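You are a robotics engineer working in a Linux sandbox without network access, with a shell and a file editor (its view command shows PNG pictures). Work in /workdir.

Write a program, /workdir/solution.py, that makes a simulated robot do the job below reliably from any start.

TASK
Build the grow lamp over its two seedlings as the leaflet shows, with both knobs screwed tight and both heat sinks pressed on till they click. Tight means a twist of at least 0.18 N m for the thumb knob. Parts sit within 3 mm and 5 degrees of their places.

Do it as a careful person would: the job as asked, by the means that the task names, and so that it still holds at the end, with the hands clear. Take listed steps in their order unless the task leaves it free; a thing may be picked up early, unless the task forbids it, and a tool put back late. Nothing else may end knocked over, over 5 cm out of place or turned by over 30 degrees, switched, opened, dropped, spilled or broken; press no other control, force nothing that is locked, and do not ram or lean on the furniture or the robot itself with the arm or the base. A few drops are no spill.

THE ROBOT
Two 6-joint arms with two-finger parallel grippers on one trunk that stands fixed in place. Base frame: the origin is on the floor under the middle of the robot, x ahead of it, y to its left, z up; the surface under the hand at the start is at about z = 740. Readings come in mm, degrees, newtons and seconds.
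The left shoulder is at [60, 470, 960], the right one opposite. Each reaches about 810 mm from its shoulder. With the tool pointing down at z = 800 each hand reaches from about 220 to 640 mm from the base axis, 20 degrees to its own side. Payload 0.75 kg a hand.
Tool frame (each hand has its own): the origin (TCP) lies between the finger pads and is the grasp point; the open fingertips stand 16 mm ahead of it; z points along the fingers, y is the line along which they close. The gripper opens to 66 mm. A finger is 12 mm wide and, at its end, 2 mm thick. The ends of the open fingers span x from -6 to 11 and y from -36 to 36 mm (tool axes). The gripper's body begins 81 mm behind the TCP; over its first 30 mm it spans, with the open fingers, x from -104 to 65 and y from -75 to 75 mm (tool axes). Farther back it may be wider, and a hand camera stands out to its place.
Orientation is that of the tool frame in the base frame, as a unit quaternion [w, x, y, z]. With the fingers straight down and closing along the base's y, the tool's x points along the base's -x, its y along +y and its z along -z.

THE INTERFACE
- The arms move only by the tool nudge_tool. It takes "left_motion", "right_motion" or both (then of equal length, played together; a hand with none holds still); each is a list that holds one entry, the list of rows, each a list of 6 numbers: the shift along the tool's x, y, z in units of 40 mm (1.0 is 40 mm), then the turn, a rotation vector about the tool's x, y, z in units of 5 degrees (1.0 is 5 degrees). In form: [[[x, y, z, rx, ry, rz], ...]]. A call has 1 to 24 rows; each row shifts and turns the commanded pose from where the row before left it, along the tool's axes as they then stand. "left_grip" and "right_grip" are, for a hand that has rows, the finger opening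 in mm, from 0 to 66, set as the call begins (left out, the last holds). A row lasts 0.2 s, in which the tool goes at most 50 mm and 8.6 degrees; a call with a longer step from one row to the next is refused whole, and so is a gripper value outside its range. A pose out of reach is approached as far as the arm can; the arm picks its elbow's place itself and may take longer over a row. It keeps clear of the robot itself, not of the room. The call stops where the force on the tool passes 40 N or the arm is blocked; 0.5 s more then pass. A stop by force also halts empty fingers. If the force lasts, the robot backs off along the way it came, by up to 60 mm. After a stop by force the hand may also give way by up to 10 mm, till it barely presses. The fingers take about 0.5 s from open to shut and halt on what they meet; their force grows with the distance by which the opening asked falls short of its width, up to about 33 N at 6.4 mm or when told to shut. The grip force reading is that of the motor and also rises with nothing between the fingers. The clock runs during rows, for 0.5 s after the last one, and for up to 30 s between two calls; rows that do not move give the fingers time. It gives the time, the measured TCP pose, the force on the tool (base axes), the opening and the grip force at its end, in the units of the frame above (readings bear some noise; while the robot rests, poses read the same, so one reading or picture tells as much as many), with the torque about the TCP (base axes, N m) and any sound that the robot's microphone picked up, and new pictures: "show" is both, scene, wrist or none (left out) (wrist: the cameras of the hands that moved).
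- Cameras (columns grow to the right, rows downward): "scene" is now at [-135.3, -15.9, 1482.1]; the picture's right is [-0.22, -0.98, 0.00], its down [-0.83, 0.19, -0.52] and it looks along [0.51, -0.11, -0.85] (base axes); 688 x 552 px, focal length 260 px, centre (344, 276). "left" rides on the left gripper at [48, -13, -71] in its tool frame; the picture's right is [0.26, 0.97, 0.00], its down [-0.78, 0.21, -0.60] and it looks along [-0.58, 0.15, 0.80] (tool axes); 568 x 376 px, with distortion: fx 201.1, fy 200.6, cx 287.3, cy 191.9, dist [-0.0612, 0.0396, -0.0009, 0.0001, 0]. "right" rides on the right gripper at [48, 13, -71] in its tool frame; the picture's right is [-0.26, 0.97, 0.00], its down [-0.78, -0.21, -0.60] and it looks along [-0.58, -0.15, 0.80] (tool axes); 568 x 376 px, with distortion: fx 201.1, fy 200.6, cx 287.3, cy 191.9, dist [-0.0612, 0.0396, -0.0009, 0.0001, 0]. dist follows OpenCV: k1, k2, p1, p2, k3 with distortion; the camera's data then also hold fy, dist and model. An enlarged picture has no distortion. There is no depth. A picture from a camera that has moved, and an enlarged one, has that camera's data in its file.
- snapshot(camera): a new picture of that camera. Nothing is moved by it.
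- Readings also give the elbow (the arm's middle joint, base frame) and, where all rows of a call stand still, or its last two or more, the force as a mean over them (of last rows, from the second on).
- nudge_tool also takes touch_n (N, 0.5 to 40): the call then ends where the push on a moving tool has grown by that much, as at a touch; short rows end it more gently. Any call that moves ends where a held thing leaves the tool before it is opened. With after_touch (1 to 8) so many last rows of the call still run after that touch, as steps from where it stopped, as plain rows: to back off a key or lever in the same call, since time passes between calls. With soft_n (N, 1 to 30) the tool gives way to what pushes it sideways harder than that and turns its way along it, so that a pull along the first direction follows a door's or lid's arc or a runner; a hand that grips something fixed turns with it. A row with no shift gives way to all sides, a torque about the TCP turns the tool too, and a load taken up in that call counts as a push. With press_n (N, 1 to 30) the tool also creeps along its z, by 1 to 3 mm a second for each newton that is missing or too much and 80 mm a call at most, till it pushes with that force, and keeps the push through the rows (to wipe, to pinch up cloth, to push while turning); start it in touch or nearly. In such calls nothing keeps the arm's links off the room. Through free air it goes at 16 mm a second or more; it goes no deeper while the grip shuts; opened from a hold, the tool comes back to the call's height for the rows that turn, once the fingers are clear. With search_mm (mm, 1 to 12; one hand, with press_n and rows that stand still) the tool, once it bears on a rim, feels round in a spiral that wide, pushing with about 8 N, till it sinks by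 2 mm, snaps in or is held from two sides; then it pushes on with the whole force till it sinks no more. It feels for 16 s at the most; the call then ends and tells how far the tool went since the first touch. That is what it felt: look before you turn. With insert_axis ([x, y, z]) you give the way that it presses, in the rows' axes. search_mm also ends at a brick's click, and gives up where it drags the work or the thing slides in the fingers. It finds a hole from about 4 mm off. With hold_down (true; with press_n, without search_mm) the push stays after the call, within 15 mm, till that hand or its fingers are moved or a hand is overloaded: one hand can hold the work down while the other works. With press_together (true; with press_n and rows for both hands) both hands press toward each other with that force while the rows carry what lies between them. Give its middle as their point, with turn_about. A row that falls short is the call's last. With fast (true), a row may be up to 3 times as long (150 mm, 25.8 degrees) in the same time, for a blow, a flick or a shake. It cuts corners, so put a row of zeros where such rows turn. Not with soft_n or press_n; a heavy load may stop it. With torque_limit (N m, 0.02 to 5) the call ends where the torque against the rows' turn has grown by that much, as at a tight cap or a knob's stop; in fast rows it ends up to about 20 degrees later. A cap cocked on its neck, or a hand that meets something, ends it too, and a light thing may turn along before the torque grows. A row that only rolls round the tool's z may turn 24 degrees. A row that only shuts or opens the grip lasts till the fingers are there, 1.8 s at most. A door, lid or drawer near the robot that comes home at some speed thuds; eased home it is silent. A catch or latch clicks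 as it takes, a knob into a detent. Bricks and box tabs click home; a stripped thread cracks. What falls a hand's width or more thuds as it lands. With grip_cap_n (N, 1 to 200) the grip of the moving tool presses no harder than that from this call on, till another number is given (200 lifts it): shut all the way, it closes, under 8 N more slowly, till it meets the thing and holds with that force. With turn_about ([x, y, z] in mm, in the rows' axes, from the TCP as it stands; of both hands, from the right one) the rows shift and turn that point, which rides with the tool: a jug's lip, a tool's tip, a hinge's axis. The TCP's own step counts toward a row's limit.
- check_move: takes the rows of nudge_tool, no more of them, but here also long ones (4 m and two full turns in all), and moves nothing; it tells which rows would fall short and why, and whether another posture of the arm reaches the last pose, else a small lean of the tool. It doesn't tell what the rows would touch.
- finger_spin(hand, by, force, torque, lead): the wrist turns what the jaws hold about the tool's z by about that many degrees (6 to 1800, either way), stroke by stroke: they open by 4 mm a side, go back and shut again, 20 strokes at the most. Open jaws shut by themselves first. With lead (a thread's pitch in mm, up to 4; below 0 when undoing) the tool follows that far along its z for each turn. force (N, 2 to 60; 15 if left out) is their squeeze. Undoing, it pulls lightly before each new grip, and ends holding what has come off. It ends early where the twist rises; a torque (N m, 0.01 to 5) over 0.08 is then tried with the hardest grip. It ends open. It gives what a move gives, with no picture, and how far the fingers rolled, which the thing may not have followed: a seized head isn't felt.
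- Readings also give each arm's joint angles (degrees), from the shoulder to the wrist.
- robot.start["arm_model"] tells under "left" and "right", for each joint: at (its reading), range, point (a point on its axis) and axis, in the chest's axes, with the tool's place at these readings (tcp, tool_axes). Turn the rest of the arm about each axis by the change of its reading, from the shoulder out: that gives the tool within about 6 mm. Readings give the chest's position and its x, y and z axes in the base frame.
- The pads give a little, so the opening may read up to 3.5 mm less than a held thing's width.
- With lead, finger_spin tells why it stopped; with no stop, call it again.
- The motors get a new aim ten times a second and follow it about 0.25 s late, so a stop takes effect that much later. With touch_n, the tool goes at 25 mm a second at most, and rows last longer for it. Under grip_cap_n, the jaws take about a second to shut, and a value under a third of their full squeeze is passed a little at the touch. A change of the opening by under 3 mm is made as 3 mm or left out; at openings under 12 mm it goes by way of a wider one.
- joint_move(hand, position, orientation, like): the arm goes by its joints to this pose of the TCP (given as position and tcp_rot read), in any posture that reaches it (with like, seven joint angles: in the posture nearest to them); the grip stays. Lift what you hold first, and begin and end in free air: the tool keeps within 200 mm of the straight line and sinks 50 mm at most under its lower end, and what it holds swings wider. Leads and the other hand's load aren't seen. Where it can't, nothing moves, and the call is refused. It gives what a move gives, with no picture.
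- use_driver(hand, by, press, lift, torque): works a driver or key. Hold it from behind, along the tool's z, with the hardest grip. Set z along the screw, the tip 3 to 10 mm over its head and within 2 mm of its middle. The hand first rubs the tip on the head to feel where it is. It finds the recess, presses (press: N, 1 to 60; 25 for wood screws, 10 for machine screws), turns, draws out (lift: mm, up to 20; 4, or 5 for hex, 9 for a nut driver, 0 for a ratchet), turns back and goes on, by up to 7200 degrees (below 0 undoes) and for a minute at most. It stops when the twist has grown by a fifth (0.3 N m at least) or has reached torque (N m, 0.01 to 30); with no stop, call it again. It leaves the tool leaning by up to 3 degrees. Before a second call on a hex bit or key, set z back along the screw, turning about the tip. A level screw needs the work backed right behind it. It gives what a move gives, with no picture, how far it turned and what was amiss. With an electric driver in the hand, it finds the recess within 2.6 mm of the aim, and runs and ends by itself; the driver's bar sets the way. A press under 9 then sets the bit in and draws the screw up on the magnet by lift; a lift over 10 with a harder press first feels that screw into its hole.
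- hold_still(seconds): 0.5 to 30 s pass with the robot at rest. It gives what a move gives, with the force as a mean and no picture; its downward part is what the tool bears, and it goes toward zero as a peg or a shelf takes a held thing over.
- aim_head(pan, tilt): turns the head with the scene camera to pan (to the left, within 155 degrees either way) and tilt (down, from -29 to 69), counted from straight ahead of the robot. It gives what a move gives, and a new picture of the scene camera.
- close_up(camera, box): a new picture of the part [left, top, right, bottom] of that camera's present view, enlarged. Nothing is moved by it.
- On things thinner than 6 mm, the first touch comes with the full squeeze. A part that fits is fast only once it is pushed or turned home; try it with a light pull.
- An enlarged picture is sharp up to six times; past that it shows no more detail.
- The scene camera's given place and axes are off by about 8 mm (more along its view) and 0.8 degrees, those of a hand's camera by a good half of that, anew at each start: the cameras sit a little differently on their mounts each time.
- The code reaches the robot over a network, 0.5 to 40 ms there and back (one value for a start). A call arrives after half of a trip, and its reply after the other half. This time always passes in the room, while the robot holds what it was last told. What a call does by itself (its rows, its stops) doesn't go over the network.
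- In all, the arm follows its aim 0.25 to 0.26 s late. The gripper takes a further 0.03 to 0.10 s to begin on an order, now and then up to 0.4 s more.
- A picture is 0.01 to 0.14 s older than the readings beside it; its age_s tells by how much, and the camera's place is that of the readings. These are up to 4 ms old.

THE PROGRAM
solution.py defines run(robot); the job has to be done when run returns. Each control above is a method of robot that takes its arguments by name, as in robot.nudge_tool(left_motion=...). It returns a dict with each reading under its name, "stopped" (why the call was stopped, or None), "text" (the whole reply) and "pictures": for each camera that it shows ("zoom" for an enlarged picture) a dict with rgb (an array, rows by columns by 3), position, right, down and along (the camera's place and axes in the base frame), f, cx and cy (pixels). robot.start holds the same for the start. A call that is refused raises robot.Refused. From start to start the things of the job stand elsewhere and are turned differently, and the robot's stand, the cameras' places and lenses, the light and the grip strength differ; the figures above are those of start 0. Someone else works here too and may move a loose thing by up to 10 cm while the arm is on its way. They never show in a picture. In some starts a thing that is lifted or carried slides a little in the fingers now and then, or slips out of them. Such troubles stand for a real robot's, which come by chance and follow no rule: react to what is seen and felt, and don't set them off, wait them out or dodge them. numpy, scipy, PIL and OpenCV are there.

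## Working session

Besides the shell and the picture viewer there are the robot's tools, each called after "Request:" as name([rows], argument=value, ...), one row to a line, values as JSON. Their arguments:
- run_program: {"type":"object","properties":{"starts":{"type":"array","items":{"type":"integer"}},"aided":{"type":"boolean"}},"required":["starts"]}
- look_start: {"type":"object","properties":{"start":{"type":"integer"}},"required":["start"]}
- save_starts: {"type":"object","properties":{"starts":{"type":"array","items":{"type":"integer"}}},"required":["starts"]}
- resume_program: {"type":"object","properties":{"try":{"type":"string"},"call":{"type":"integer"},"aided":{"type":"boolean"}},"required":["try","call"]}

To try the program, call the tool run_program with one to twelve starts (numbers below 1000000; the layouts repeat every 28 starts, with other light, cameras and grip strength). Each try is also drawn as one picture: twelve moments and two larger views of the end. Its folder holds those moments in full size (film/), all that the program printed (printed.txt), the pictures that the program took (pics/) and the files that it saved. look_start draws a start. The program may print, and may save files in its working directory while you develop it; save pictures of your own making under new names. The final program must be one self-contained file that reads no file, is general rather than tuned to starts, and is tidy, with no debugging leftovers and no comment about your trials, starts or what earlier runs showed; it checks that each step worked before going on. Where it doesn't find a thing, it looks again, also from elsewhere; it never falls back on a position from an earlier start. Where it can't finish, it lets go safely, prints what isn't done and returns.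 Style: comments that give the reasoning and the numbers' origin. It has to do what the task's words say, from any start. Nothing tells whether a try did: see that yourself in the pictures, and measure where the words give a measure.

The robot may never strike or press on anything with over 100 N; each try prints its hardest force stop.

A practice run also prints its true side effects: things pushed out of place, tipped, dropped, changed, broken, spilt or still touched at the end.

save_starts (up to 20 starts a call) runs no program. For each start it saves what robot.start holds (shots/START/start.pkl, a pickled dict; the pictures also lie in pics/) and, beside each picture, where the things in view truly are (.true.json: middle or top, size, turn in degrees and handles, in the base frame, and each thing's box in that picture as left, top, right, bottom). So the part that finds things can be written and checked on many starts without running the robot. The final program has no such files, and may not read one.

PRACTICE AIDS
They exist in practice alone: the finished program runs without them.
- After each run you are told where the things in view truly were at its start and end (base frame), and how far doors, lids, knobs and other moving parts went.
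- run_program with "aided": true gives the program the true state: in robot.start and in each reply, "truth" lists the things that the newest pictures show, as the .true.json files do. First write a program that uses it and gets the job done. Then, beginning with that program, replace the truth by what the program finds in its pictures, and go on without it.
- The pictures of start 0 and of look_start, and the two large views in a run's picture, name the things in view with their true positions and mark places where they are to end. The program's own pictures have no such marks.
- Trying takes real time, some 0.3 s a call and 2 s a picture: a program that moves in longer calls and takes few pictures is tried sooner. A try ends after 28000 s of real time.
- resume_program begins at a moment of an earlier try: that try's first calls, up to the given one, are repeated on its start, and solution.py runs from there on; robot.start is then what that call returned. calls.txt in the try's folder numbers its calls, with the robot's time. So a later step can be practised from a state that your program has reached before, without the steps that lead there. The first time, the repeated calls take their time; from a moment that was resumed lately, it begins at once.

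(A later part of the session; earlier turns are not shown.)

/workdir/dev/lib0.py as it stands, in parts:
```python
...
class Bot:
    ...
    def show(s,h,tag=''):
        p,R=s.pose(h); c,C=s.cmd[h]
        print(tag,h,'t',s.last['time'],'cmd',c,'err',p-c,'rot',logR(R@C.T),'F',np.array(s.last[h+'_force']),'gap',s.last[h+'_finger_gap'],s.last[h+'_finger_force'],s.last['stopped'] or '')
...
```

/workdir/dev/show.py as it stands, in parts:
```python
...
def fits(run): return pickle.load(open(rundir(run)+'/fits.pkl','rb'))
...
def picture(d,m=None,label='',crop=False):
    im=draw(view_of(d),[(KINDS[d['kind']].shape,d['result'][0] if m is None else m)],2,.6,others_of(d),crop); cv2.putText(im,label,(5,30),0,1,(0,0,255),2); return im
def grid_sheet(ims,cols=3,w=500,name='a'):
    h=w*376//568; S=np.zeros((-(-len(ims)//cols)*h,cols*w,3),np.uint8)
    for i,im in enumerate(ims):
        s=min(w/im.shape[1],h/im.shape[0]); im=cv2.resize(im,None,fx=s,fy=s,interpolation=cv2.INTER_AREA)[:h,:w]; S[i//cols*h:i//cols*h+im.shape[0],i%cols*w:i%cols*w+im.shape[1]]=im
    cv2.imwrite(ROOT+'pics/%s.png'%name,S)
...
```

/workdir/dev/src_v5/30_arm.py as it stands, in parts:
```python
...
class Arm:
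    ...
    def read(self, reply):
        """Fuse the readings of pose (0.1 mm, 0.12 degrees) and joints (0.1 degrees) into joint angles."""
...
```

```bash
cd /workdir && echo 13; grep -B32 -A3 -m1 "TROUBLE" runs/028_start13/out.txt | cut -c1-175; echo 12;  grep -B12 -A6 -m1 "TROUBLE" runs/028_start12/out.txt | cut -c1-175;  echo 11;  grep -B22 -A1 -m1 "TROUBLE" runs/028_start11/out.txt | cut -c1-175
```

```text
13
 146   251       line z896.4 err [-3.5  0.4 -4.6] [ 0.3  0.7 -0.1] F [5.3, -5.0, 1.4] 19.2
 147   252       line z889.4 err [-1.6  0.5  0.5] [ 0.1  0.5 -0.1] F [4.6, -4.1, 3.0] 19.2
 148   253       line z882.4 err [-1.7  0.4  0.4] [ 0.1  0.4 -0. ] F [4.1, -6.0, 3.8] 19.2
 149   254       line z878.4 err [-1.2  0.4  3.4] [-0.   0.4 -0. ] F [0.3, 0.6, 3.2] 19.0
 149   254     tap L place[437  49 755] [439.1  49.5 875.9] -> 5.90
 149   254   let_go L post
 151   256     grip (40,) 40.1 0.0
 152   258     line z953.2 err [-0.5 -0.3  5.5] [-0.5 -0.1  0.3] F [-12.7, 14.6, -4.6] 40.1
 153   258     fit#58 post 0.81 [437.47  49.29 757.75] yaw 1.7 tilt 0.3 d [ 0.5 -1.  -3.2 -0.3 -0.3 -0.1]
 153   258   sits L post[437  49 758] place[437  49 755] -> True
 153   258     miss [ 0.2 -0.   2.8] tilt 0.3 yaw -0.1 true None
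 153   258 CHECKPOINT 4 call 153
 153   258 mount post place[ 445 -187  754]
 153   258   plan post[569 163 750] place[ 445 -187  754] -> (8.47,L,(270,10,0),spot[340 -20 740],(270,10,0))
 153   258   pick L post[569 163 750] (270,10,0)
 155   264     fit#59 post 0.81 [568.8  162.45 750.86] yaw 94.4 tilt 0.3 d [-0.2  0.5  0.9  0.3  0.   0.8]
 157   268     glide 2 err [-0.7 -0.8  1.8] [-0.1  0.2 -0.1]
 158   270     line z876.7 err [0.8 1.7 0.4] [-0.2 -0.1  0.2] F [4.0, -2.6, 3.6] 40.1
 159   271     line z872.7 err [-0.8  2.  -2.5] [0.2 0.4 0.2] F [-5.3, 5.2, 1.1] 40.1
 160   272     line z872.7 err [-1.   2.  -2.9] [0.3 0.5 0.2] F [-16.2, 10.9, -1.6] 40.1
 161   273     grip (0, 200, 4) 19.2 33.2
 162   275     line z899.7 err [-1.1  0.8 -1.8] [0.1 0.1 0.3] F [-1.2, -0.1, -6.3] 19.2
 162   275   put L spot[340 -20 740] (270,10,0)
 165   281     fit#60 post 0.62 [339.33 -23.62 766.18] yaw 44.8 tilt 1.6 d [ 2.   1.8 -1.1  0.3  1.4 -0. ]
 165   281     fit#61 post 0.69 [341.89 -24.29 766.57] yaw 45.2 tilt 1.0 d [-1.4  0.1 -0.6  0.5  0.8  0.4]
 166   283     line z871.5 err [ 5.  -0.7  9.2] [-1.  -0.6 -0.1] F [-6.5, 10.0, 7.9] 19.0
 167   284     line z867.5 err [ 6.4 -0.7 13.2] [-1.3 -0.6 -0.1] F [-2.2, 1.9, 16.3] 19.0
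 167   284   let_go L post
 169   285     grip (40,) 40.1 0.0
 170   288     line z951.8 err [-0.7  1.7 -6.4] [0.5 0.3 0.1] F [-1.0, 0.7, -5.9] 40.1
 171   288     fit#62 post 0.35 [333.69 -19.97 760.28] yaw 36.6 tilt 2.7 d [-2.5 10.2 -1.  -1.3 -0.1 -8.1]
 171   288     forget post[343 -25 761]
 171   288     TROUBLE the post is not seen where it was put
 171   288   recover
 173   290     grip (52.1,) 52.1 0.0
 174   292     line z989.9 err [-0.4  0.1 -3. ] [0.2 0.2 0.4] F [-9.0, 15.0, -5.6] 52.1
12
  93   156 mount pot place[499 113 757]
  93   156   plan pot[523 333 740] place[499 113 757] -> (4.34,L,(150,0,0),place[499 113 757],(225,0,0))
  93   156   plan pot[364 296 740] place[499 113 757] -> (0.12,L,(330,0,0),place[499 113 757],(225,0,0))
  93   156   pick L pot[364 296 740] (330,0,0)
  95   161     fit#50 pot 0.76 [364.72 296.48 739.96] yaw 0.0 tilt 0.0 d [ 0.8  0.3 -0.   0.   0.  -0. ]
  96   163     glide 1 err [-0.2  1.1 -1. ] [ 0.1 -0.  -0. ]
  97   165     line z793.0 err [-1.2  0.6 -0.7] [0.2 0.1 0.2] F [1.9, -1.0, 2.9] 65.7
  98   166     line z789.0 err [-1.1  0.5 -1. ] [0.3 0.2 0.3] F [-1.0, 0.4, 3.7] 65.7
  99   168     grip (0, 15, 4) 51.5 12.9
 100   170     line z817.3 err [ 0.3  0.1 -2.2] [ 0.2  0.3 -0.1] F [1.2, 0.2, -7.2] 51.5
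 100   170   put L place[499 113 757] (225,0,0)
 101   173     !! nudge_tool stopped in row 7 (left hand): the held thing left the tool; the commanded pose is now the measured one ['heard: thud, thud']
 101   173     TROUBLE the pot slipped out of the fingers
 101   173   recover
 103   176     line z940.3 err [ 1.2 -0.1  6.8] [-0.5 -1.  -0.1] F [1.8, -0.4, -5.3] 0.0
 103   176     survey [410.16 255.72 900.3 ]
 111   180       stock#4 gone () new () missing (pot)
 113   185       fit#51 pot 0.27 [276.36 182.38 740.  ] yaw -0.0 tilt 0.0 d [-21.1  17.4   0.    0.   -0.   -0. ]
 113   185       fit#52 pot 0.13 [276.96 215.99 740.  ] yaw -0.0 tilt 0.0 d [-20.5  21.    0.    0.   -0.    0. ]
11
 410   616       line z937.7 err [0.2 0.7 0.5] [0.  0.2 0. ] F [1.7, -0.1, 2.4] 51.8
 411   617       line z933.7 err [0.9 0.6 3.3] [-0.2  0.1  0.2] F [1.4, -0.5, 3.0] 51.8
 411   617     tap L place[443 -19 896] [439.3  17.2 913.7] -> 23.25
 412   618     line z949.6 err [-0.6  1.6 -4.8] [0.3 0.3 0.4] F [1.9, -1.6, -6.6] 51.8
 413   618     fit#119 bar 0.87 [444.11 -19.55 927.02] yaw 93.8 tilt 0.4 d [-0.  -0.   0.  -0.   0.   0.1]
 415   622     fit#120 bar 0.87 [511.74   9.72 936.43] yaw 123.7 tilt 0.5 d [-0.   0.  -0.1  0.  -0.  -0. ]
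 416   622     fit#121 post 0.76 [ 449.52 -133.25  755.36] yaw 3.5 tilt 0.2 d [ 0.1  3.2  0.5 -0.  -0.   0. ]
 418   624     fit#122 bar 0.86 [512.98 -38.97 941.12] yaw 123.5 tilt 0.4 d [ 0.1 -0.3  0.   0.1 -0.1  0.1]
 419   624     fit#123 post 0.00 [ 449.52 -133.25  755.36] yaw 3.5 tilt 0.2 d [-0.  0. -0. -0.  0.  0.]
 420   624     fit#124 post 0.00 [ 449.52 -133.25  755.36] yaw 3.5 tilt 0.2 d [-0.  0. -0. -0.  0.  0.]
 422   627     fit#125 bar 0.84 [446.25 -25.07 941.25] yaw 93.7 tilt 0.1 d [ 0.2 -0.   0.   0.1  0.  -0.1]
 423   627     fit#126 post 0.00 [ 449.52 -133.25  755.36] yaw 3.5 tilt 0.2 d [-0.  0. -0. -0.  0.  0.]
 424   627     fit#127 post 0.00 [ 449.52 -133.25  755.36] yaw 3.5 tilt 0.2 d [-0.  0. -0. -0.  0.  0.]
 426   629     fit#128 bar 0.86 [445.02 -19.34 935.27] yaw 93.6 tilt 0.5 d [-0.   0.2 -0.  -0.1  0.  -0. ]
 427   629     fit#129 post 0.00 [435.51  99.76 757.08] yaw 5.7 tilt 0.5 d [ 0.  0. -0.  0. -0.  0.]
 428   629     fit#130 post 0.00 [435.51  99.76 757.08] yaw 5.7 tilt 0.5 d [ 0.  0. -0.  0. -0.  0.]
 430   632     fit#131 bar 0.88 [494.43 -15.15 939.51] yaw 93.6 tilt 0.2 d [-0.   0.1  0.  -0.   0.   0.1]
 431   632     fit#132 post 0.00 [435.51  99.76 757.08] yaw 5.7 tilt 0.5 d [ 0.  0. -0.  0. -0.  0.]
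 432   632     fit#133 post 0.00 [435.51  99.76 757.08] yaw 5.7 tilt 0.5 d [ 0.  0. -0.  0. -0.  0.]
 434   634     fit#134 bar 0.83 [392.96 -23.   938.15] yaw 93.4 tilt 0.3 d [ 0.   0.1  0.   0.  -0.  -0.1]
 435   634     fit#135 post 0.00 [435.51  99.76 757.08] yaw 5.7 tilt 0.5 d [ 0.  0. -0.  0. -0.  0.]
 436   634     fit#136 post 0.00 [435.51  99.76 757.08] yaw 5.7 tilt 0.5 d [ 0.  0. -0.  0. -0.  0.]
 436   634     TROUBLE the place for the bar is not seen
 436   634   recover
```

```bash
cd /workdir && export OMP_NUM_THREADS=1 && grep -E "fit#.* post" runs/028_start13/out.txt | sed -n 1,12p | cut -c1-140; cat > /tmp/t.py <<'E'
exec(open('/workdir/dev/show.py').read().split("if __name__")[0])
A=fits('028_start20'); B=fits('028_start13'); C=fits('028_start27')
ic=[i for i,d in enumerate(C) if d['kind']=='post' and d['args'] is not None and d['args'][1]==2.5]
ims=[picture(A[60],label='20/60'),picture(B[60],label='13/60'),picture(C[ic[0]],label='27'),picture(C[ic[-1]],label='27')]
grid_sheet(ims,2,720)
E
python3 /tmp/t.py
```

```text
  99   172     fit#51 post 0.92 [506.1  159.2  750.03] yaw 91.4 tilt 0.2 d [ 0.3 -2.9  0.   0.1  0.2 -2.2]
 129   223     fit#55 post 0.80 [502.88 158.07 750.56] yaw 95.7 tilt 0.6 d [-1.   3.2  0.5  0.4  0.   4.2]
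 138   240     fit#56 post 0.91 [411.93  21.6  797.46] yaw 1.5 tilt 0.4 d [ 0.   1.9 -0.  -0.4  0.5 -0.3]
 153   258     fit#58 post 0.81 [437.47  49.29 757.75] yaw 1.7 tilt 0.3 d [ 0.5 -1.  -3.2 -0.3 -0.3 -0.1]
 155   264     fit#59 post 0.81 [568.8  162.45 750.86] yaw 94.4 tilt 0.3 d [-0.2  0.5  0.9  0.3  0.   0.8]
 165   281     fit#60 post 0.62 [339.33 -23.62 766.18] yaw 44.8 tilt 1.6 d [ 2.   1.8 -1.1  0.3  1.4 -0. ]
 165   281     fit#61 post 0.69 [341.89 -24.29 766.57] yaw 45.2 tilt 1.0 d [-1.4  0.1 -0.6  0.5  0.8  0.4]
 171   288     fit#62 post 0.35 [333.69 -19.97 760.28] yaw 36.6 tilt 2.7 d [-2.5 10.2 -1.  -1.3 -0.1 -8.1]
 184   303       fit#63 post 0.00 [569.08 162.53 750.  ] yaw 93.6 tilt 0.0 d [ 0. -0.  0.  0. -0.  0.]
 184   303       fit#64 post 0.00 [503.22 158.34 750.  ] yaw 93.6 tilt 0.0 d [ 0.  0.  0.  0. -0.  0.]
 187   312       fit#65 post 0.00 [569.08 162.53 750.  ] yaw 93.6 tilt 0.0 d [ 0. -0.  0.  0. -0.  0.]
 187   312       fit#66 post 0.00 [503.22 158.34 750.  ] yaw 93.6 tilt 0.0 d [ 0.  0.  0.  0. -0.  0.]Traceback (most recent call last):
  File "/tmp/t.py", line 1, in <module>
    exec(open('/workdir/dev/show.py').read().split("if __name__")[0])
    ~~~~^^^^^^^^^^^^^^^^^^^^^^^^^^^^^^^^^^^^^^^^^^^^^^^^^^^^^^^^^^^^^
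  File "<string>", line 2, in <module>
  File "<string>", line 6, in <module>
ModuleNotFoundError: No module named 'data'
```

View /workdir/pics/a.png

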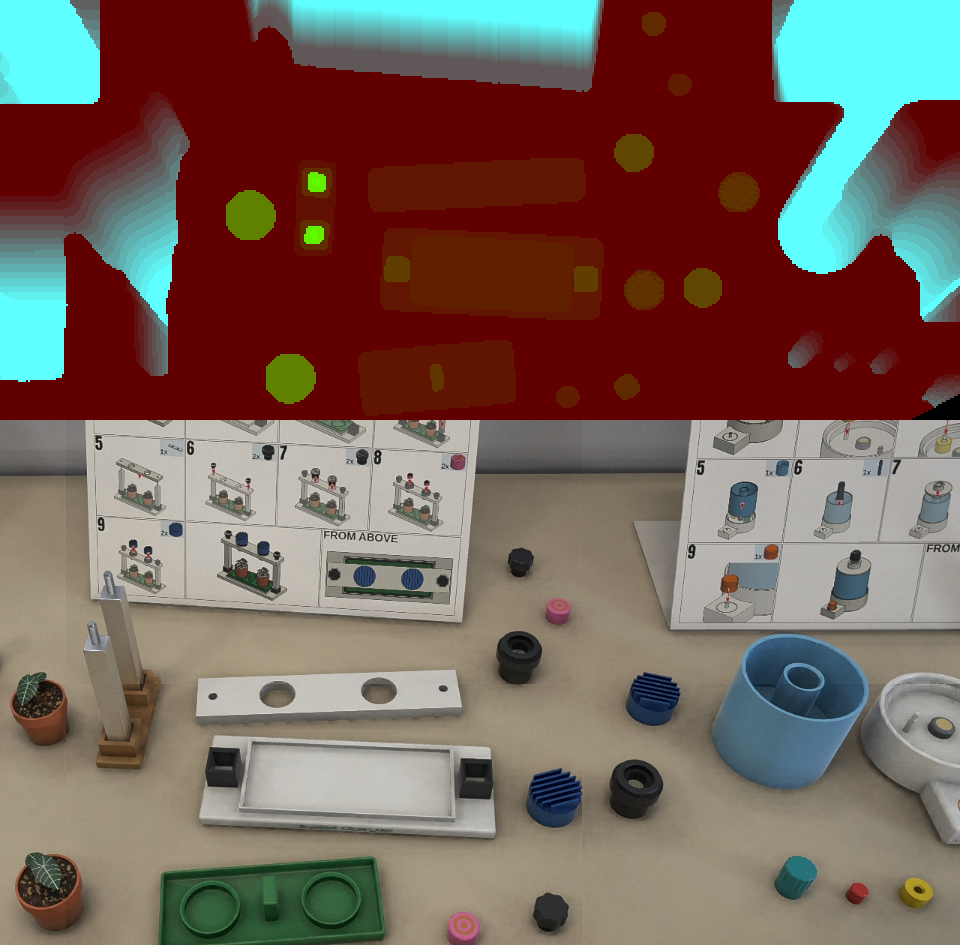

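```bash
cd /workdir; ls; wc -l src/*.py; cat build.sh
```

```text
build.sh
dev
lay.py
pics
runs
shots
solution.py
src
start0
    92 src/00_head.py
   145 src/10_shapes.py
   139 src/15_parts.py
   172 src/20_vision.py
   193 src/30_arm.py
   233 src/40_rig.py
   203 src/45_survey.py
   205 src/50_plan.py
   241 src/55_handling.py
   286 src/60_job.py
  1909 total
#!/bin/bash
# build.sh [final] | [-s checkpoint.bin] [-n stop_after] [-q] [extra.py]
cd /workdir
if [ "$1" = final ]; then cat src/*.py > solution.py; exit; fi
S=""; N=99; V=True; X=""
while [ $# -gt 0 ]; do case $1 in -s) S=$(base64 -w0 $2); python3 -c "import pickle,zlib;print('resume at call',pickle.loads(zlib.decompress(open('$2','rb').read()))['n'])"; shift;; -n) N=$2; shift;; -q) V=False;; *) X=$1;; esac; shift; done
{ cat src/*.py; echo; echo "STATE='$S'; STOP_AFTER=$N; VERBOSE=$V; TRACED='mount pick put let_go calibrate screw press straighten drag make_room set_aside open_up recover survey find_lamp move_lamp forget'.split()"; cat dev/wrap.py $X; } > solution.py
python3 -c "exec(open('solution.py').read())"
```

```bash
cd /workdir; cat src/00_head.py src/10_shapes.py src/15_parts.py
```

```text
import itertools
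import re

import cv2
import numpy as np
from scipy import ndimage
from scipy.optimize import least_squares
from scipy.spatial.transform import Rotation

inv = np.linalg.inv
norm = np.linalg.norm
TABLE = 740.0  # height of the work top (task text)
UP = np.array([0.0, 0.0, 1.0])


class Trouble(Exception):
    """A step did not work out."""


# ---------------------------------------------------------------- poses (mm, degrees)

def turn(vector):
    return cv2.Rodrigues(np.radians(np.asarray(vector, float)))[0]


def turn_of(rot):
    return np.degrees(Rotation.from_matrix(rot).as_rotvec())


def pose(at=(0, 0, 0), by=(0, 0, 0)):
    """4x4 pose from a position and a rotation (vector or matrix)."""
    m = np.eye(4)
    m[:3, :3] = by if np.ndim(by) == 2 else turn(by)
    m[:3, 3] = at
    return m


def apply(m, points):
    return np.asarray(points) @ m[:3, :3].T + m[:3, 3]


def shifted(m, by):
    return pose(by) @ m


def raised(m, height):
    return shifted(m, height * UP)


def yaw_of(m):
    return np.degrees(np.arctan2(m[1, 0], m[0, 0]))


def tilt_of(m):
    return np.degrees(np.arccos(np.clip(m[2, 2], -1, 1)))


def upright(at, yaw=0.0):
    return pose(at, (0, 0, yaw))


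def standing(m):
    return upright(m[:3, 3], yaw_of(m))


def swivel(point, angle):
    """A turn about the upright line through a point."""
    return upright(point, angle) @ pose(-np.asarray(point))


def wrap(angle, period=360.0):
    return (angle + period / 2) % period - period / 2


def between(a, b, part):
    """The pose that part of the straight way from a to b."""
    return pose(a[:3, 3] + part * (b[:3, 3] - a[:3, 3]),
                turn(part * turn_of(b[:3, :3] @ a[:3, :3].T)) @ a[:3, :3])


def span_of(a, b):
    """The length of that way; a degree of turn counts as 5 mm."""
    return max(norm(b[:3, 3] - a[:3, 3]), 5 * norm(turn_of(a[:3, :3].T @ b[:3, :3])))


def tool_pose(at, heading=0.0, lean=0.0):
    """Fingers down, then leant towards heading; they close level, across the heading.

    The hand camera looks along the heading. With a positive lean it hangs under the fingers.
    """
    return pose(at, turn((0, 0, heading)) @ turn((0, 180 - lean, 0)))


# ---------------------------------------------------------------- shapes

# In Lab: the direction in which each colour differs from the table and the other parts.
BLACK, WHITE, GREEN, BLUE = (-1, 0, 0), (0.6, 0, -0.8), (-0.3, -0.95, 0), (-0.5, 0, -0.87)
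PINK, CLAY, WOOD, STEEL = (0, 0.87, -0.5), (-0.45, 0.85, 0.25), (-0.7, 0.3, 0.65), (0, 0, 0)


class Edges:
    """Edge samples: place, direction, outward direction, expected colour step, weight."""

    def __init__(self, table):
        self.table = table
        self.at, self.along, self.out, self.hue = (table[:, i:i + 3] for i in (0, 3, 6, 9))
        self.weight = table[:, 12]

    def only(self, keep):
        return Edges(self.table[keep])


class Solid:
    """A profile swept round an upright axis, or round a rectangle of half sizes core.

    The profile runs counter-clockwise in (radius, height). Each point carries the weight of its ring of
    edges where that is an outline and where it is a crease, and that of the side edges up to the next point.
    lobes is the height of eight waves round it; bevel is how much its rounded corners lack.
    """

    def __init__(self, hue, profile, at=(0, 0), core=None, spacing=2.5, lobes=0.0, bevel=0.0):
        self.hue, self.at, self.core = hue, np.array([*at, 0.0]), core
        self.spacing, self.lobes, self.bevel = spacing, lobes, bevel
        self.profile = np.array([[*point, 0, 0, 0][:5] for point in profile], float)
        self.corner = self.profile[:, :2].min(0) - 0.2
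        cells = np.round((self.profile[:, :2] - self.corner) * 10).astype(np.int32)
        filled = cv2.fillPoly(np.zeros(cells.max(0)[::-1] + 3, np.uint8), [cells], 1)
        self.filled = cv2.erode(filled, np.ones((3, 3), np.uint8)) > 0
        self.hull = np.vstack([self.ring(r, z)[0] + self.at for r, z in self.profile[:, :2] if r > 0])

    def radius(self, points):
        x, y = points[..., 0] - self.at[0], points[..., 1] - self.at[1]
        if self.core is None:
            return np.hypot(x, y) - (self.lobes and self.lobes * np.cos(8 * np.arctan2(y, x)))
        return np.maximum(np.maximum(np.abs(x) - self.core[0], np.abs(y) - self.core[1]), 0)

    def contains(self, points):
        rows, columns = self.filled.shape
        r = np.clip((np.maximum(self.radius(points), 0.2) - self.corner[0]) * 10 + 0.5, 0, columns - 1)
        z = np.clip((points[..., 2] - self.corner[1]) * 10 + 0.5, 0, rows - 1)
        return self.filled[z.astype(int), r.astype(int)]

    def ring(self, r, z):
        """Points round the solid and the level outward direction at each."""
        if self.core is None:
            angle = np.linspace(0, 2 * np.pi, max(12, int(2 * np.pi * r / self.spacing)), endpoint=False)
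            out = np.column_stack([np.cos(angle), np.sin(angle), 0 * angle])
            points = (r + self.lobes * np.cos(8 * angle))[:, None] * out + z * UP
            out = np.cross(np.roll(points, -1, 0) - np.roll(points, 1, 0), UP) if self.lobes else out
            return points, out / norm(out, axis=1)[:, None]
        points, outs = [], []
        for axis, sign in itertools.product((0, 1), (-1, 1)):
            half = self.core[1 - axis] + r
            count = max(3, int(2 * half / self.spacing))
            out = np.tile(sign * np.eye(3)[axis], (count, 1))
            points.append((self.core[axis] + r) * out + z * UP
                          + np.outer(np.linspace(-half, half, count + 2)[1:-1], np.eye(3)[1 - axis]))
            outs.append(out)
        return np.vstack(points), np.vstack(outs)

    def edges(self, eye):
        """Rows of edge samples that face the eye; an edge is an outline where only one of its faces does."""
        eye, rows = eye - self.at, [np.zeros((0, 13))]

        def add(points, along, first, second, outline, crease):
            facing = sum(((eye - points) * face).sum(1) > 0 for face in (first, second))
            weight = np.choose(facing, [0, outline, crease])
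            rows.append(np.column_stack([points + self.at, along + 0 * points, first + second + 0 * points,
                                         np.outer(facing == 1, self.hue), weight])[weight > 0])

        run = np.roll(self.profile[:, :2], -1, 0) - self.profile[:, :2]
        normals = run[:, ::-1] * (1, -1) / norm(run, axis=1)[:, None]
        for i, (r, z, outline, crease, side) in enumerate(self.profile):
            (nr, nz), (dr, dz) = normals[i], run[i]
            if outline or crease:
                points, out = self.ring(r, z)
                add(points, np.cross(UP, out), normals[i - 1, 0] * out + normals[i - 1, 1] * UP, nr * out + nz * UP,
                    outline, crease)
            if not side:
                continue
            part = np.linspace(0, 1, max(2, int(norm(run[i]) / self.spacing)) + 2)[1:-1, None]
            if self.core is not None:
                for sx, sy in itertools.product((-1, 1), (-1, 1)):
                    out = np.array([sx, sy, 0])
                    points = out * (*self.core, 0) + (r + part * dr - self.bevel) * out + (z + part * dz) * UP
                    add(points, dr * out + dz * UP, np.array([sx * nr, 0, nz]), np.array([0, sy * nr, nz]), side,
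                        0.3 * side)
                continue
            grazing = (r - nz * (eye[2] - z) / nr) / np.hypot(*eye[:2])
            for sign in (-1, 1) if abs(grazing) < 0.9 else ():
                angle = np.arctan2(eye[1], eye[0]) + sign * np.arccos(grazing)
                out = np.array([np.cos(angle), np.sin(angle), 0])
                row = np.r_[dr * out + dz * UP, nr * out + nz * UP, self.hue, side]
                rows.append(np.column_stack([self.at + (r + part * dr) * out + (z + part * dz) * UP,
                                             np.tile(row, (len(part), 1))]))
        return np.vstack(rows)


class Shape:
    """Solids with upright bores (x, y, radius) through them. The origin is the middle of the foot."""

    def __init__(self, *solids, bores=()):
        self.solids, self.bores = solids, bores
        self.hull = np.vstack([solid.hull for solid in solids])
        self.low, self.high = self.hull.min(0) - 0.5, self.hull.max(0) + 0.5

    def contains(self, points, hue=None):
        inside = np.zeros(points.shape[:-1], bool)
        for solid in self.solids:
            if hue is None or solid.hue == hue:
                inside |= solid.contains(points)
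        for x, y, r in self.bores:
            inside &= np.hypot(points[..., 0] - x, points[..., 1] - y) > r + 0.1
        return inside

    def hides(self, points, eye, hue=None, sign=1):
        """Whether the shape lies on the way from each point to the eye (sign -1: behind the point)."""
        ray = sign * (eye - points) / norm(eye - points, axis=1)[:, None] + 1e-9
        ends = np.sort([(self.low - points) / ray, (self.high - points) / ray], axis=0)
        enter, leave = np.maximum(ends[0].max(1), 0.8), ends[1].min(1)
        hit = enter < leave
        depth = enter[hit, None] + np.outer((leave - enter)[hit], np.linspace(0, 1, 40) ** 1.5)
        hit[hit] = self.contains(points[hit, None] + depth[..., None] * ray[hit, None], hue).any(1)
        return hit

    def edges(self, eye):
        tables = []
        for solid in self.solids:
            edges = Edges(solid.edges(eye))
            # An outline that lies over more of the same colour is only a crease.
            own = edges.hue.any(1) & self.hides(edges.at + 0.5 * edges.out, eye, solid.hue, -1)
            edges.hue[own] = 0
            edges.weight[own] *= 0.4
            tables.append(edges.table)
        edges = Edges(np.vstack(tables))
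        return edges.only(~self.hides(edges.at + 0.1 * edges.out, eye))



# ---------------------------------------------------------------- the parts (sizes measured in close-ups)

HOLE, STUD = 52.0, 118.0  # from the lamp's middle to its big holes and to its posts
PLATE, SHOULDER, POST_TOP, BAR_TOP = 14.5, 140.0, 164.0, 14.0


class Kind:
    """A sort of part: its shape, and how it is gripped.

    symmetry is the turn that leaves it looking the same (0: round); keyed says that its turn counts at its
    place. tip is the lowest height on it that the fingertips may go to; headings and offsets list the grips.
    fill is how much of its picture must have its colour; thread how far it has to be screwed down.
    """

    def __init__(self, name, shape, symmetry=0, keyed=False, width=0.0, tip=0.0, headings=range(0, 360, 15),
                 offsets=(0,), force=200, bulk=None, fill=0.5, thread=0.0):
        self.name, self.shape, self.symmetry, self.keyed = name, shape, symmetry, keyed
        self.width, self.tip, self.headings, self.offsets, self.force = width, tip, headings, offsets, force
        self.bulk = [solid.hull for solid in shape.solids + ((bulk,) if bulk else ())]
        self.height = max(hull[:, 2].max() for hull in self.bulk)
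        self.radius, self.fill, self.thread = norm(shape.hull[:, :2], axis=1).max(), fill, thread
        self.opening = min(66.0, width + 20)
        self.hover = self.height - tip + 12  # how far above the grip the open fingers are clear of it
        self.per_mm = np.degrees(1 / max(shape.high[0], 25))  # the turn that moves its ends by 1 mm
        self.surround = 35 if name == "bar" else shape.high[0] * 1.25 + 15  # how much round its place is looked at

    def grip(self, heading, lean, offset=0.0):
        """The tool's pose in the part's frame. The pads bear 9 mm ahead of the TCP and end 16 mm ahead of it."""
        c, s = np.cos(np.radians(lean)), np.sin(np.radians(lean))
        return upright((0, 0, 0), heading) @ tool_pose((-offset - 9 * s, 0, self.tip + 16 * c + 6 * s), 0, lean)


BASE = Kind("base", Shape(
    Solid(WHITE, [(0, 0), (3.6, 0), (6, 2.4, .4), (6, PLATE - 2.4, .4), (3.6, PLATE, .4), (0, PLATE)],
          core=(130, 44), spacing=6),
    Solid(WHITE, [(5.8, 14), (9, 14), (9, 20.5, .2, .2), (5.8, 20.5, .2, .3)], core=(90, 33), spacing=6),
    *[Solid(BLACK, [(10.3, 10), (14.3, 10), (14.3, PLATE, 1, 1, 1), (14.3, 38, 1, .5), (12.3, 38, 0, .3),
                    (10.3, 36, 0, .3)], (x, 0), (0, 0)) for x in (-STUD, STUD)]), 180)

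SAUCER = Kind("saucer", Shape(
    Solid(GREEN, [(0, 0), (7.3, 0), (8, 1, 1), (8, 12.2, 1), (7.2, 13, 1), (5.3, 13, 0, .3), (5.3, 2.5), (0, 2.5)],
          core=(87, 30), spacing=4),
    *[Solid(GREEN, [(21.4, 2.5, 0, .2), (24, 2.5, 0, .2), (24, 12.5, .7, .7), (21.4, 12.5, .7, .7)], (x, 0))
      for x in (-HOLE, HOLE)],
    Solid(GREEN, [(0, 2.5), (6, 2.5), (6, 33.3, .4, .3), (0, 34)], core=(0, 9.5))),
    180, True, width=12, tip=14, headings=(90, 270))

# Only the pot is fitted in pictures, but its leaves take room. It is thin plastic, so the grip is capped.
POT = Kind("pot", Shape(
    Solid(CLAY, [(0, 0), (20.1, 0, 1, 0, 1), (24.3, 38.5), (26.2, 38.5, 1, .3, 1), (26.2, 50.5, 1, .5),
                 (24.1, 50.5, 0, 1), (24.1, 46), (0, 46)])),
    width=52.4, tip=33, force=15, fill=0.12, bulk=Solid(GREEN, [(0, 50), (30, 50), (30, 80), (0, 80)]))

POST = Kind("post", Shape(
    Solid(STEEL, [(0, 0), (9.7, .3, 1, .5), (10, 1, 0, 0, .5), (10, SHOULDER - 1), (9.7, SHOULDER - .3, 1, .5),
                  (9, SHOULDER), (0, SHOULDER)], core=(0, 0), bevel=0.28),
    Solid(STEEL, [(0, SHOULDER), (3.9, SHOULDER, 0, 0, .5), (3.9, 162, .3, 0, .5), (2.95, POST_TOP, 1, .5),
                  (0, POST_TOP)], spacing=1.2)),
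    90, True, width=20, tip=105, headings=(0, 90, 180, 270))

HOLDER = Kind("post holder", Shape(
    Solid(WOOD, [(0, 0), (5, 0, 1), (5, 10, 1, .3), (0, 10)], core=(17, 53), spacing=4),
    *[Solid(WOOD, [(11.7, 9), (16.7, 9, 0, 0, .5), (16.7, 28, .5, .5), (11.7, 28, 0, .7)], (0, y), (0, 0))
      for y in (-33, 33)]), 180, fill=0.3)

BAR_BORES = [(sign * x, 0, r) for sign in (-1, 1) for x, r in ((HOLE, 18.2), (STUD, 4.2))]
BAR = Kind("bar", Shape(
    Solid(WHITE, [(0, 0), (5, 0, .7, 0, .5), (5, BAR_TOP, .7, .3), (0, BAR_TOP)], core=(129, 21), spacing=5),
    *[Solid(WHITE, [(r, 0, .3, .3), (r + 2, 0), (r + 2, BAR_TOP), (r, BAR_TOP, 1, 1)], (x, y), spacing=1 + r / 12)
      for x, y, r in BAR_BORES], bores=BAR_BORES),
    180, True, width=52, tip=1.5, headings=(0, 180), offsets=(0, 30, 60, 90, 115))

KNOB = Kind("knob", Shape(
    Solid(BLACK, [(0, 0), (9, 0, 1, .5, 1), (9, 15), (0, 15)], spacing=1.5),
    Solid(BLACK, [(0, 13.5), (13.8, 13.5, 1, .2), (13.8, 24.8, 1, .2), (12.6, 26, 1, .2), (0, 26)],
          spacing=1.2, lobes=0.7)),
    45, width=28.5, tip=11, thread=7)

SHADE = Kind("shade", Shape(
    Solid(BLACK, [(14, 0), (16.4, 0, 1), (17.9, 1.5, 1, 0, 1), (17.9, 26), (23, 26, 1, .2, 1), (23, 37, 1, .4),
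                  (20, 37, 0, .2, 1), (20, 42.5, 1, .2), (18.5, 44, 1, .4), (14.5, 44, 0, .3), (13.3, 42.8, 0, .3),
                  (13.3, 36), (8.8, 36, .5, .3), (8.8, 26, .5, .3)])),
    width=46, tip=27.5)

MODULE = Kind("light module", Shape(
    Solid(PINK, [(0, 0), (12, 0, 1), (13, 1, 1, 0, 1), (13, 17, 1, .2), (12, 18, 1, .2), (9, 18, 0, 1),
                 (6, 18, 0, 1), (3, 18, 0, 1), (0, 18)], spacing=2)),
    width=26, tip=9)

SINK = Kind("heat sink", Shape(
    Solid(BLUE, [(0, 17), (20.4, 17), (20.4, 0), (24, 0, 1, .5, 1), (24, 22, 1, .3), (0, 22)]),
    *[Solid(BLUE, [(0, 21), (1, 21, 0, 0, .3), (1, 31, .7, .4), (0, 31)], (6 * i, 0), (0, half - 1), spacing=3.5)
      for i, half in enumerate((14, 19.7, 22.6, 23.6, 22.6, 19.7, 14), -3)]),
    180, True, width=48, tip=4)

# The shut fingertips press on top of the fins, across them so that they can't wedge between two.
FINS = Kind("heat sink", SINK.shape, width=-20, tip=31, headings=[h % 360 for h in range(-45, 226, 15) if not 45 < h < 135])

# Sections of one finger: z, x from and to, y from and to (outwards from its pad); tool axes.
FINGER = [(17, -6.5, 7.5, 0, 3), (-25, -17, 19, 1.5, 20), (-50, -24, 26, 3, 29), (-64, -28, 30, 4, 31)]


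def finger_sections(gap, side):
    return np.array([[(x, side * (gap / 2 + y), z) for x in (x0, x1) for y in (y0, y1)]
                     for z, x0, x1, y0, y1 in FINGER], float)


def grid(*spans, pitch=14.0):
    """Points that fill a box."""
    return np.array(list(itertools.product(*[np.linspace(a, b, int(np.ceil((b - a) / pitch)) + 1) for a, b in spans])))


# The gripper behind its fingers, with some room to spare: finger rail, camera bracket, camera, motor.
BODY = np.vstack([grid((-36, 36), (-80, 80), (-74, -74)), grid((-24, 24), (-80, 80), (-112, -112)),
                  grid((-109, -36), (-48, 48), (-76, -76)), grid((-109, -109), (-48, 48), (-140, -90)),
                  grid((40, 70), (-36, 36), (-60, -60)), grid((72, 72), (-36, 36), (-115, -74)),
                  grid((45, 45), (-42, 42), (-225, -120))])


def gripper_points(gap):
    """The fingers' last 6 mm are left out: they go close to the table, whose height is known only that well."""
    corners = np.array([finger_sections(gap, side) for side in (-1, 1)])
    fingers = np.linspace(corners[:, :-1], corners[:, 1:], 4).reshape(-1, 3)
    return np.vstack([np.minimum(fingers, (np.inf, np.inf, 10)), BODY])


class Thing:
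    """A part as last seen."""

    def __init__(self, kind, m):
        self.kind, self.pose = kind, m
        self.measured = self.fitted = False  # seen by a hand's camera; built in
        self.seen_from = 1000.0  # the camera's distance when it was last measured as a place for another part

    @property
    def at(self):
        return self.pose[:3, 3]
```

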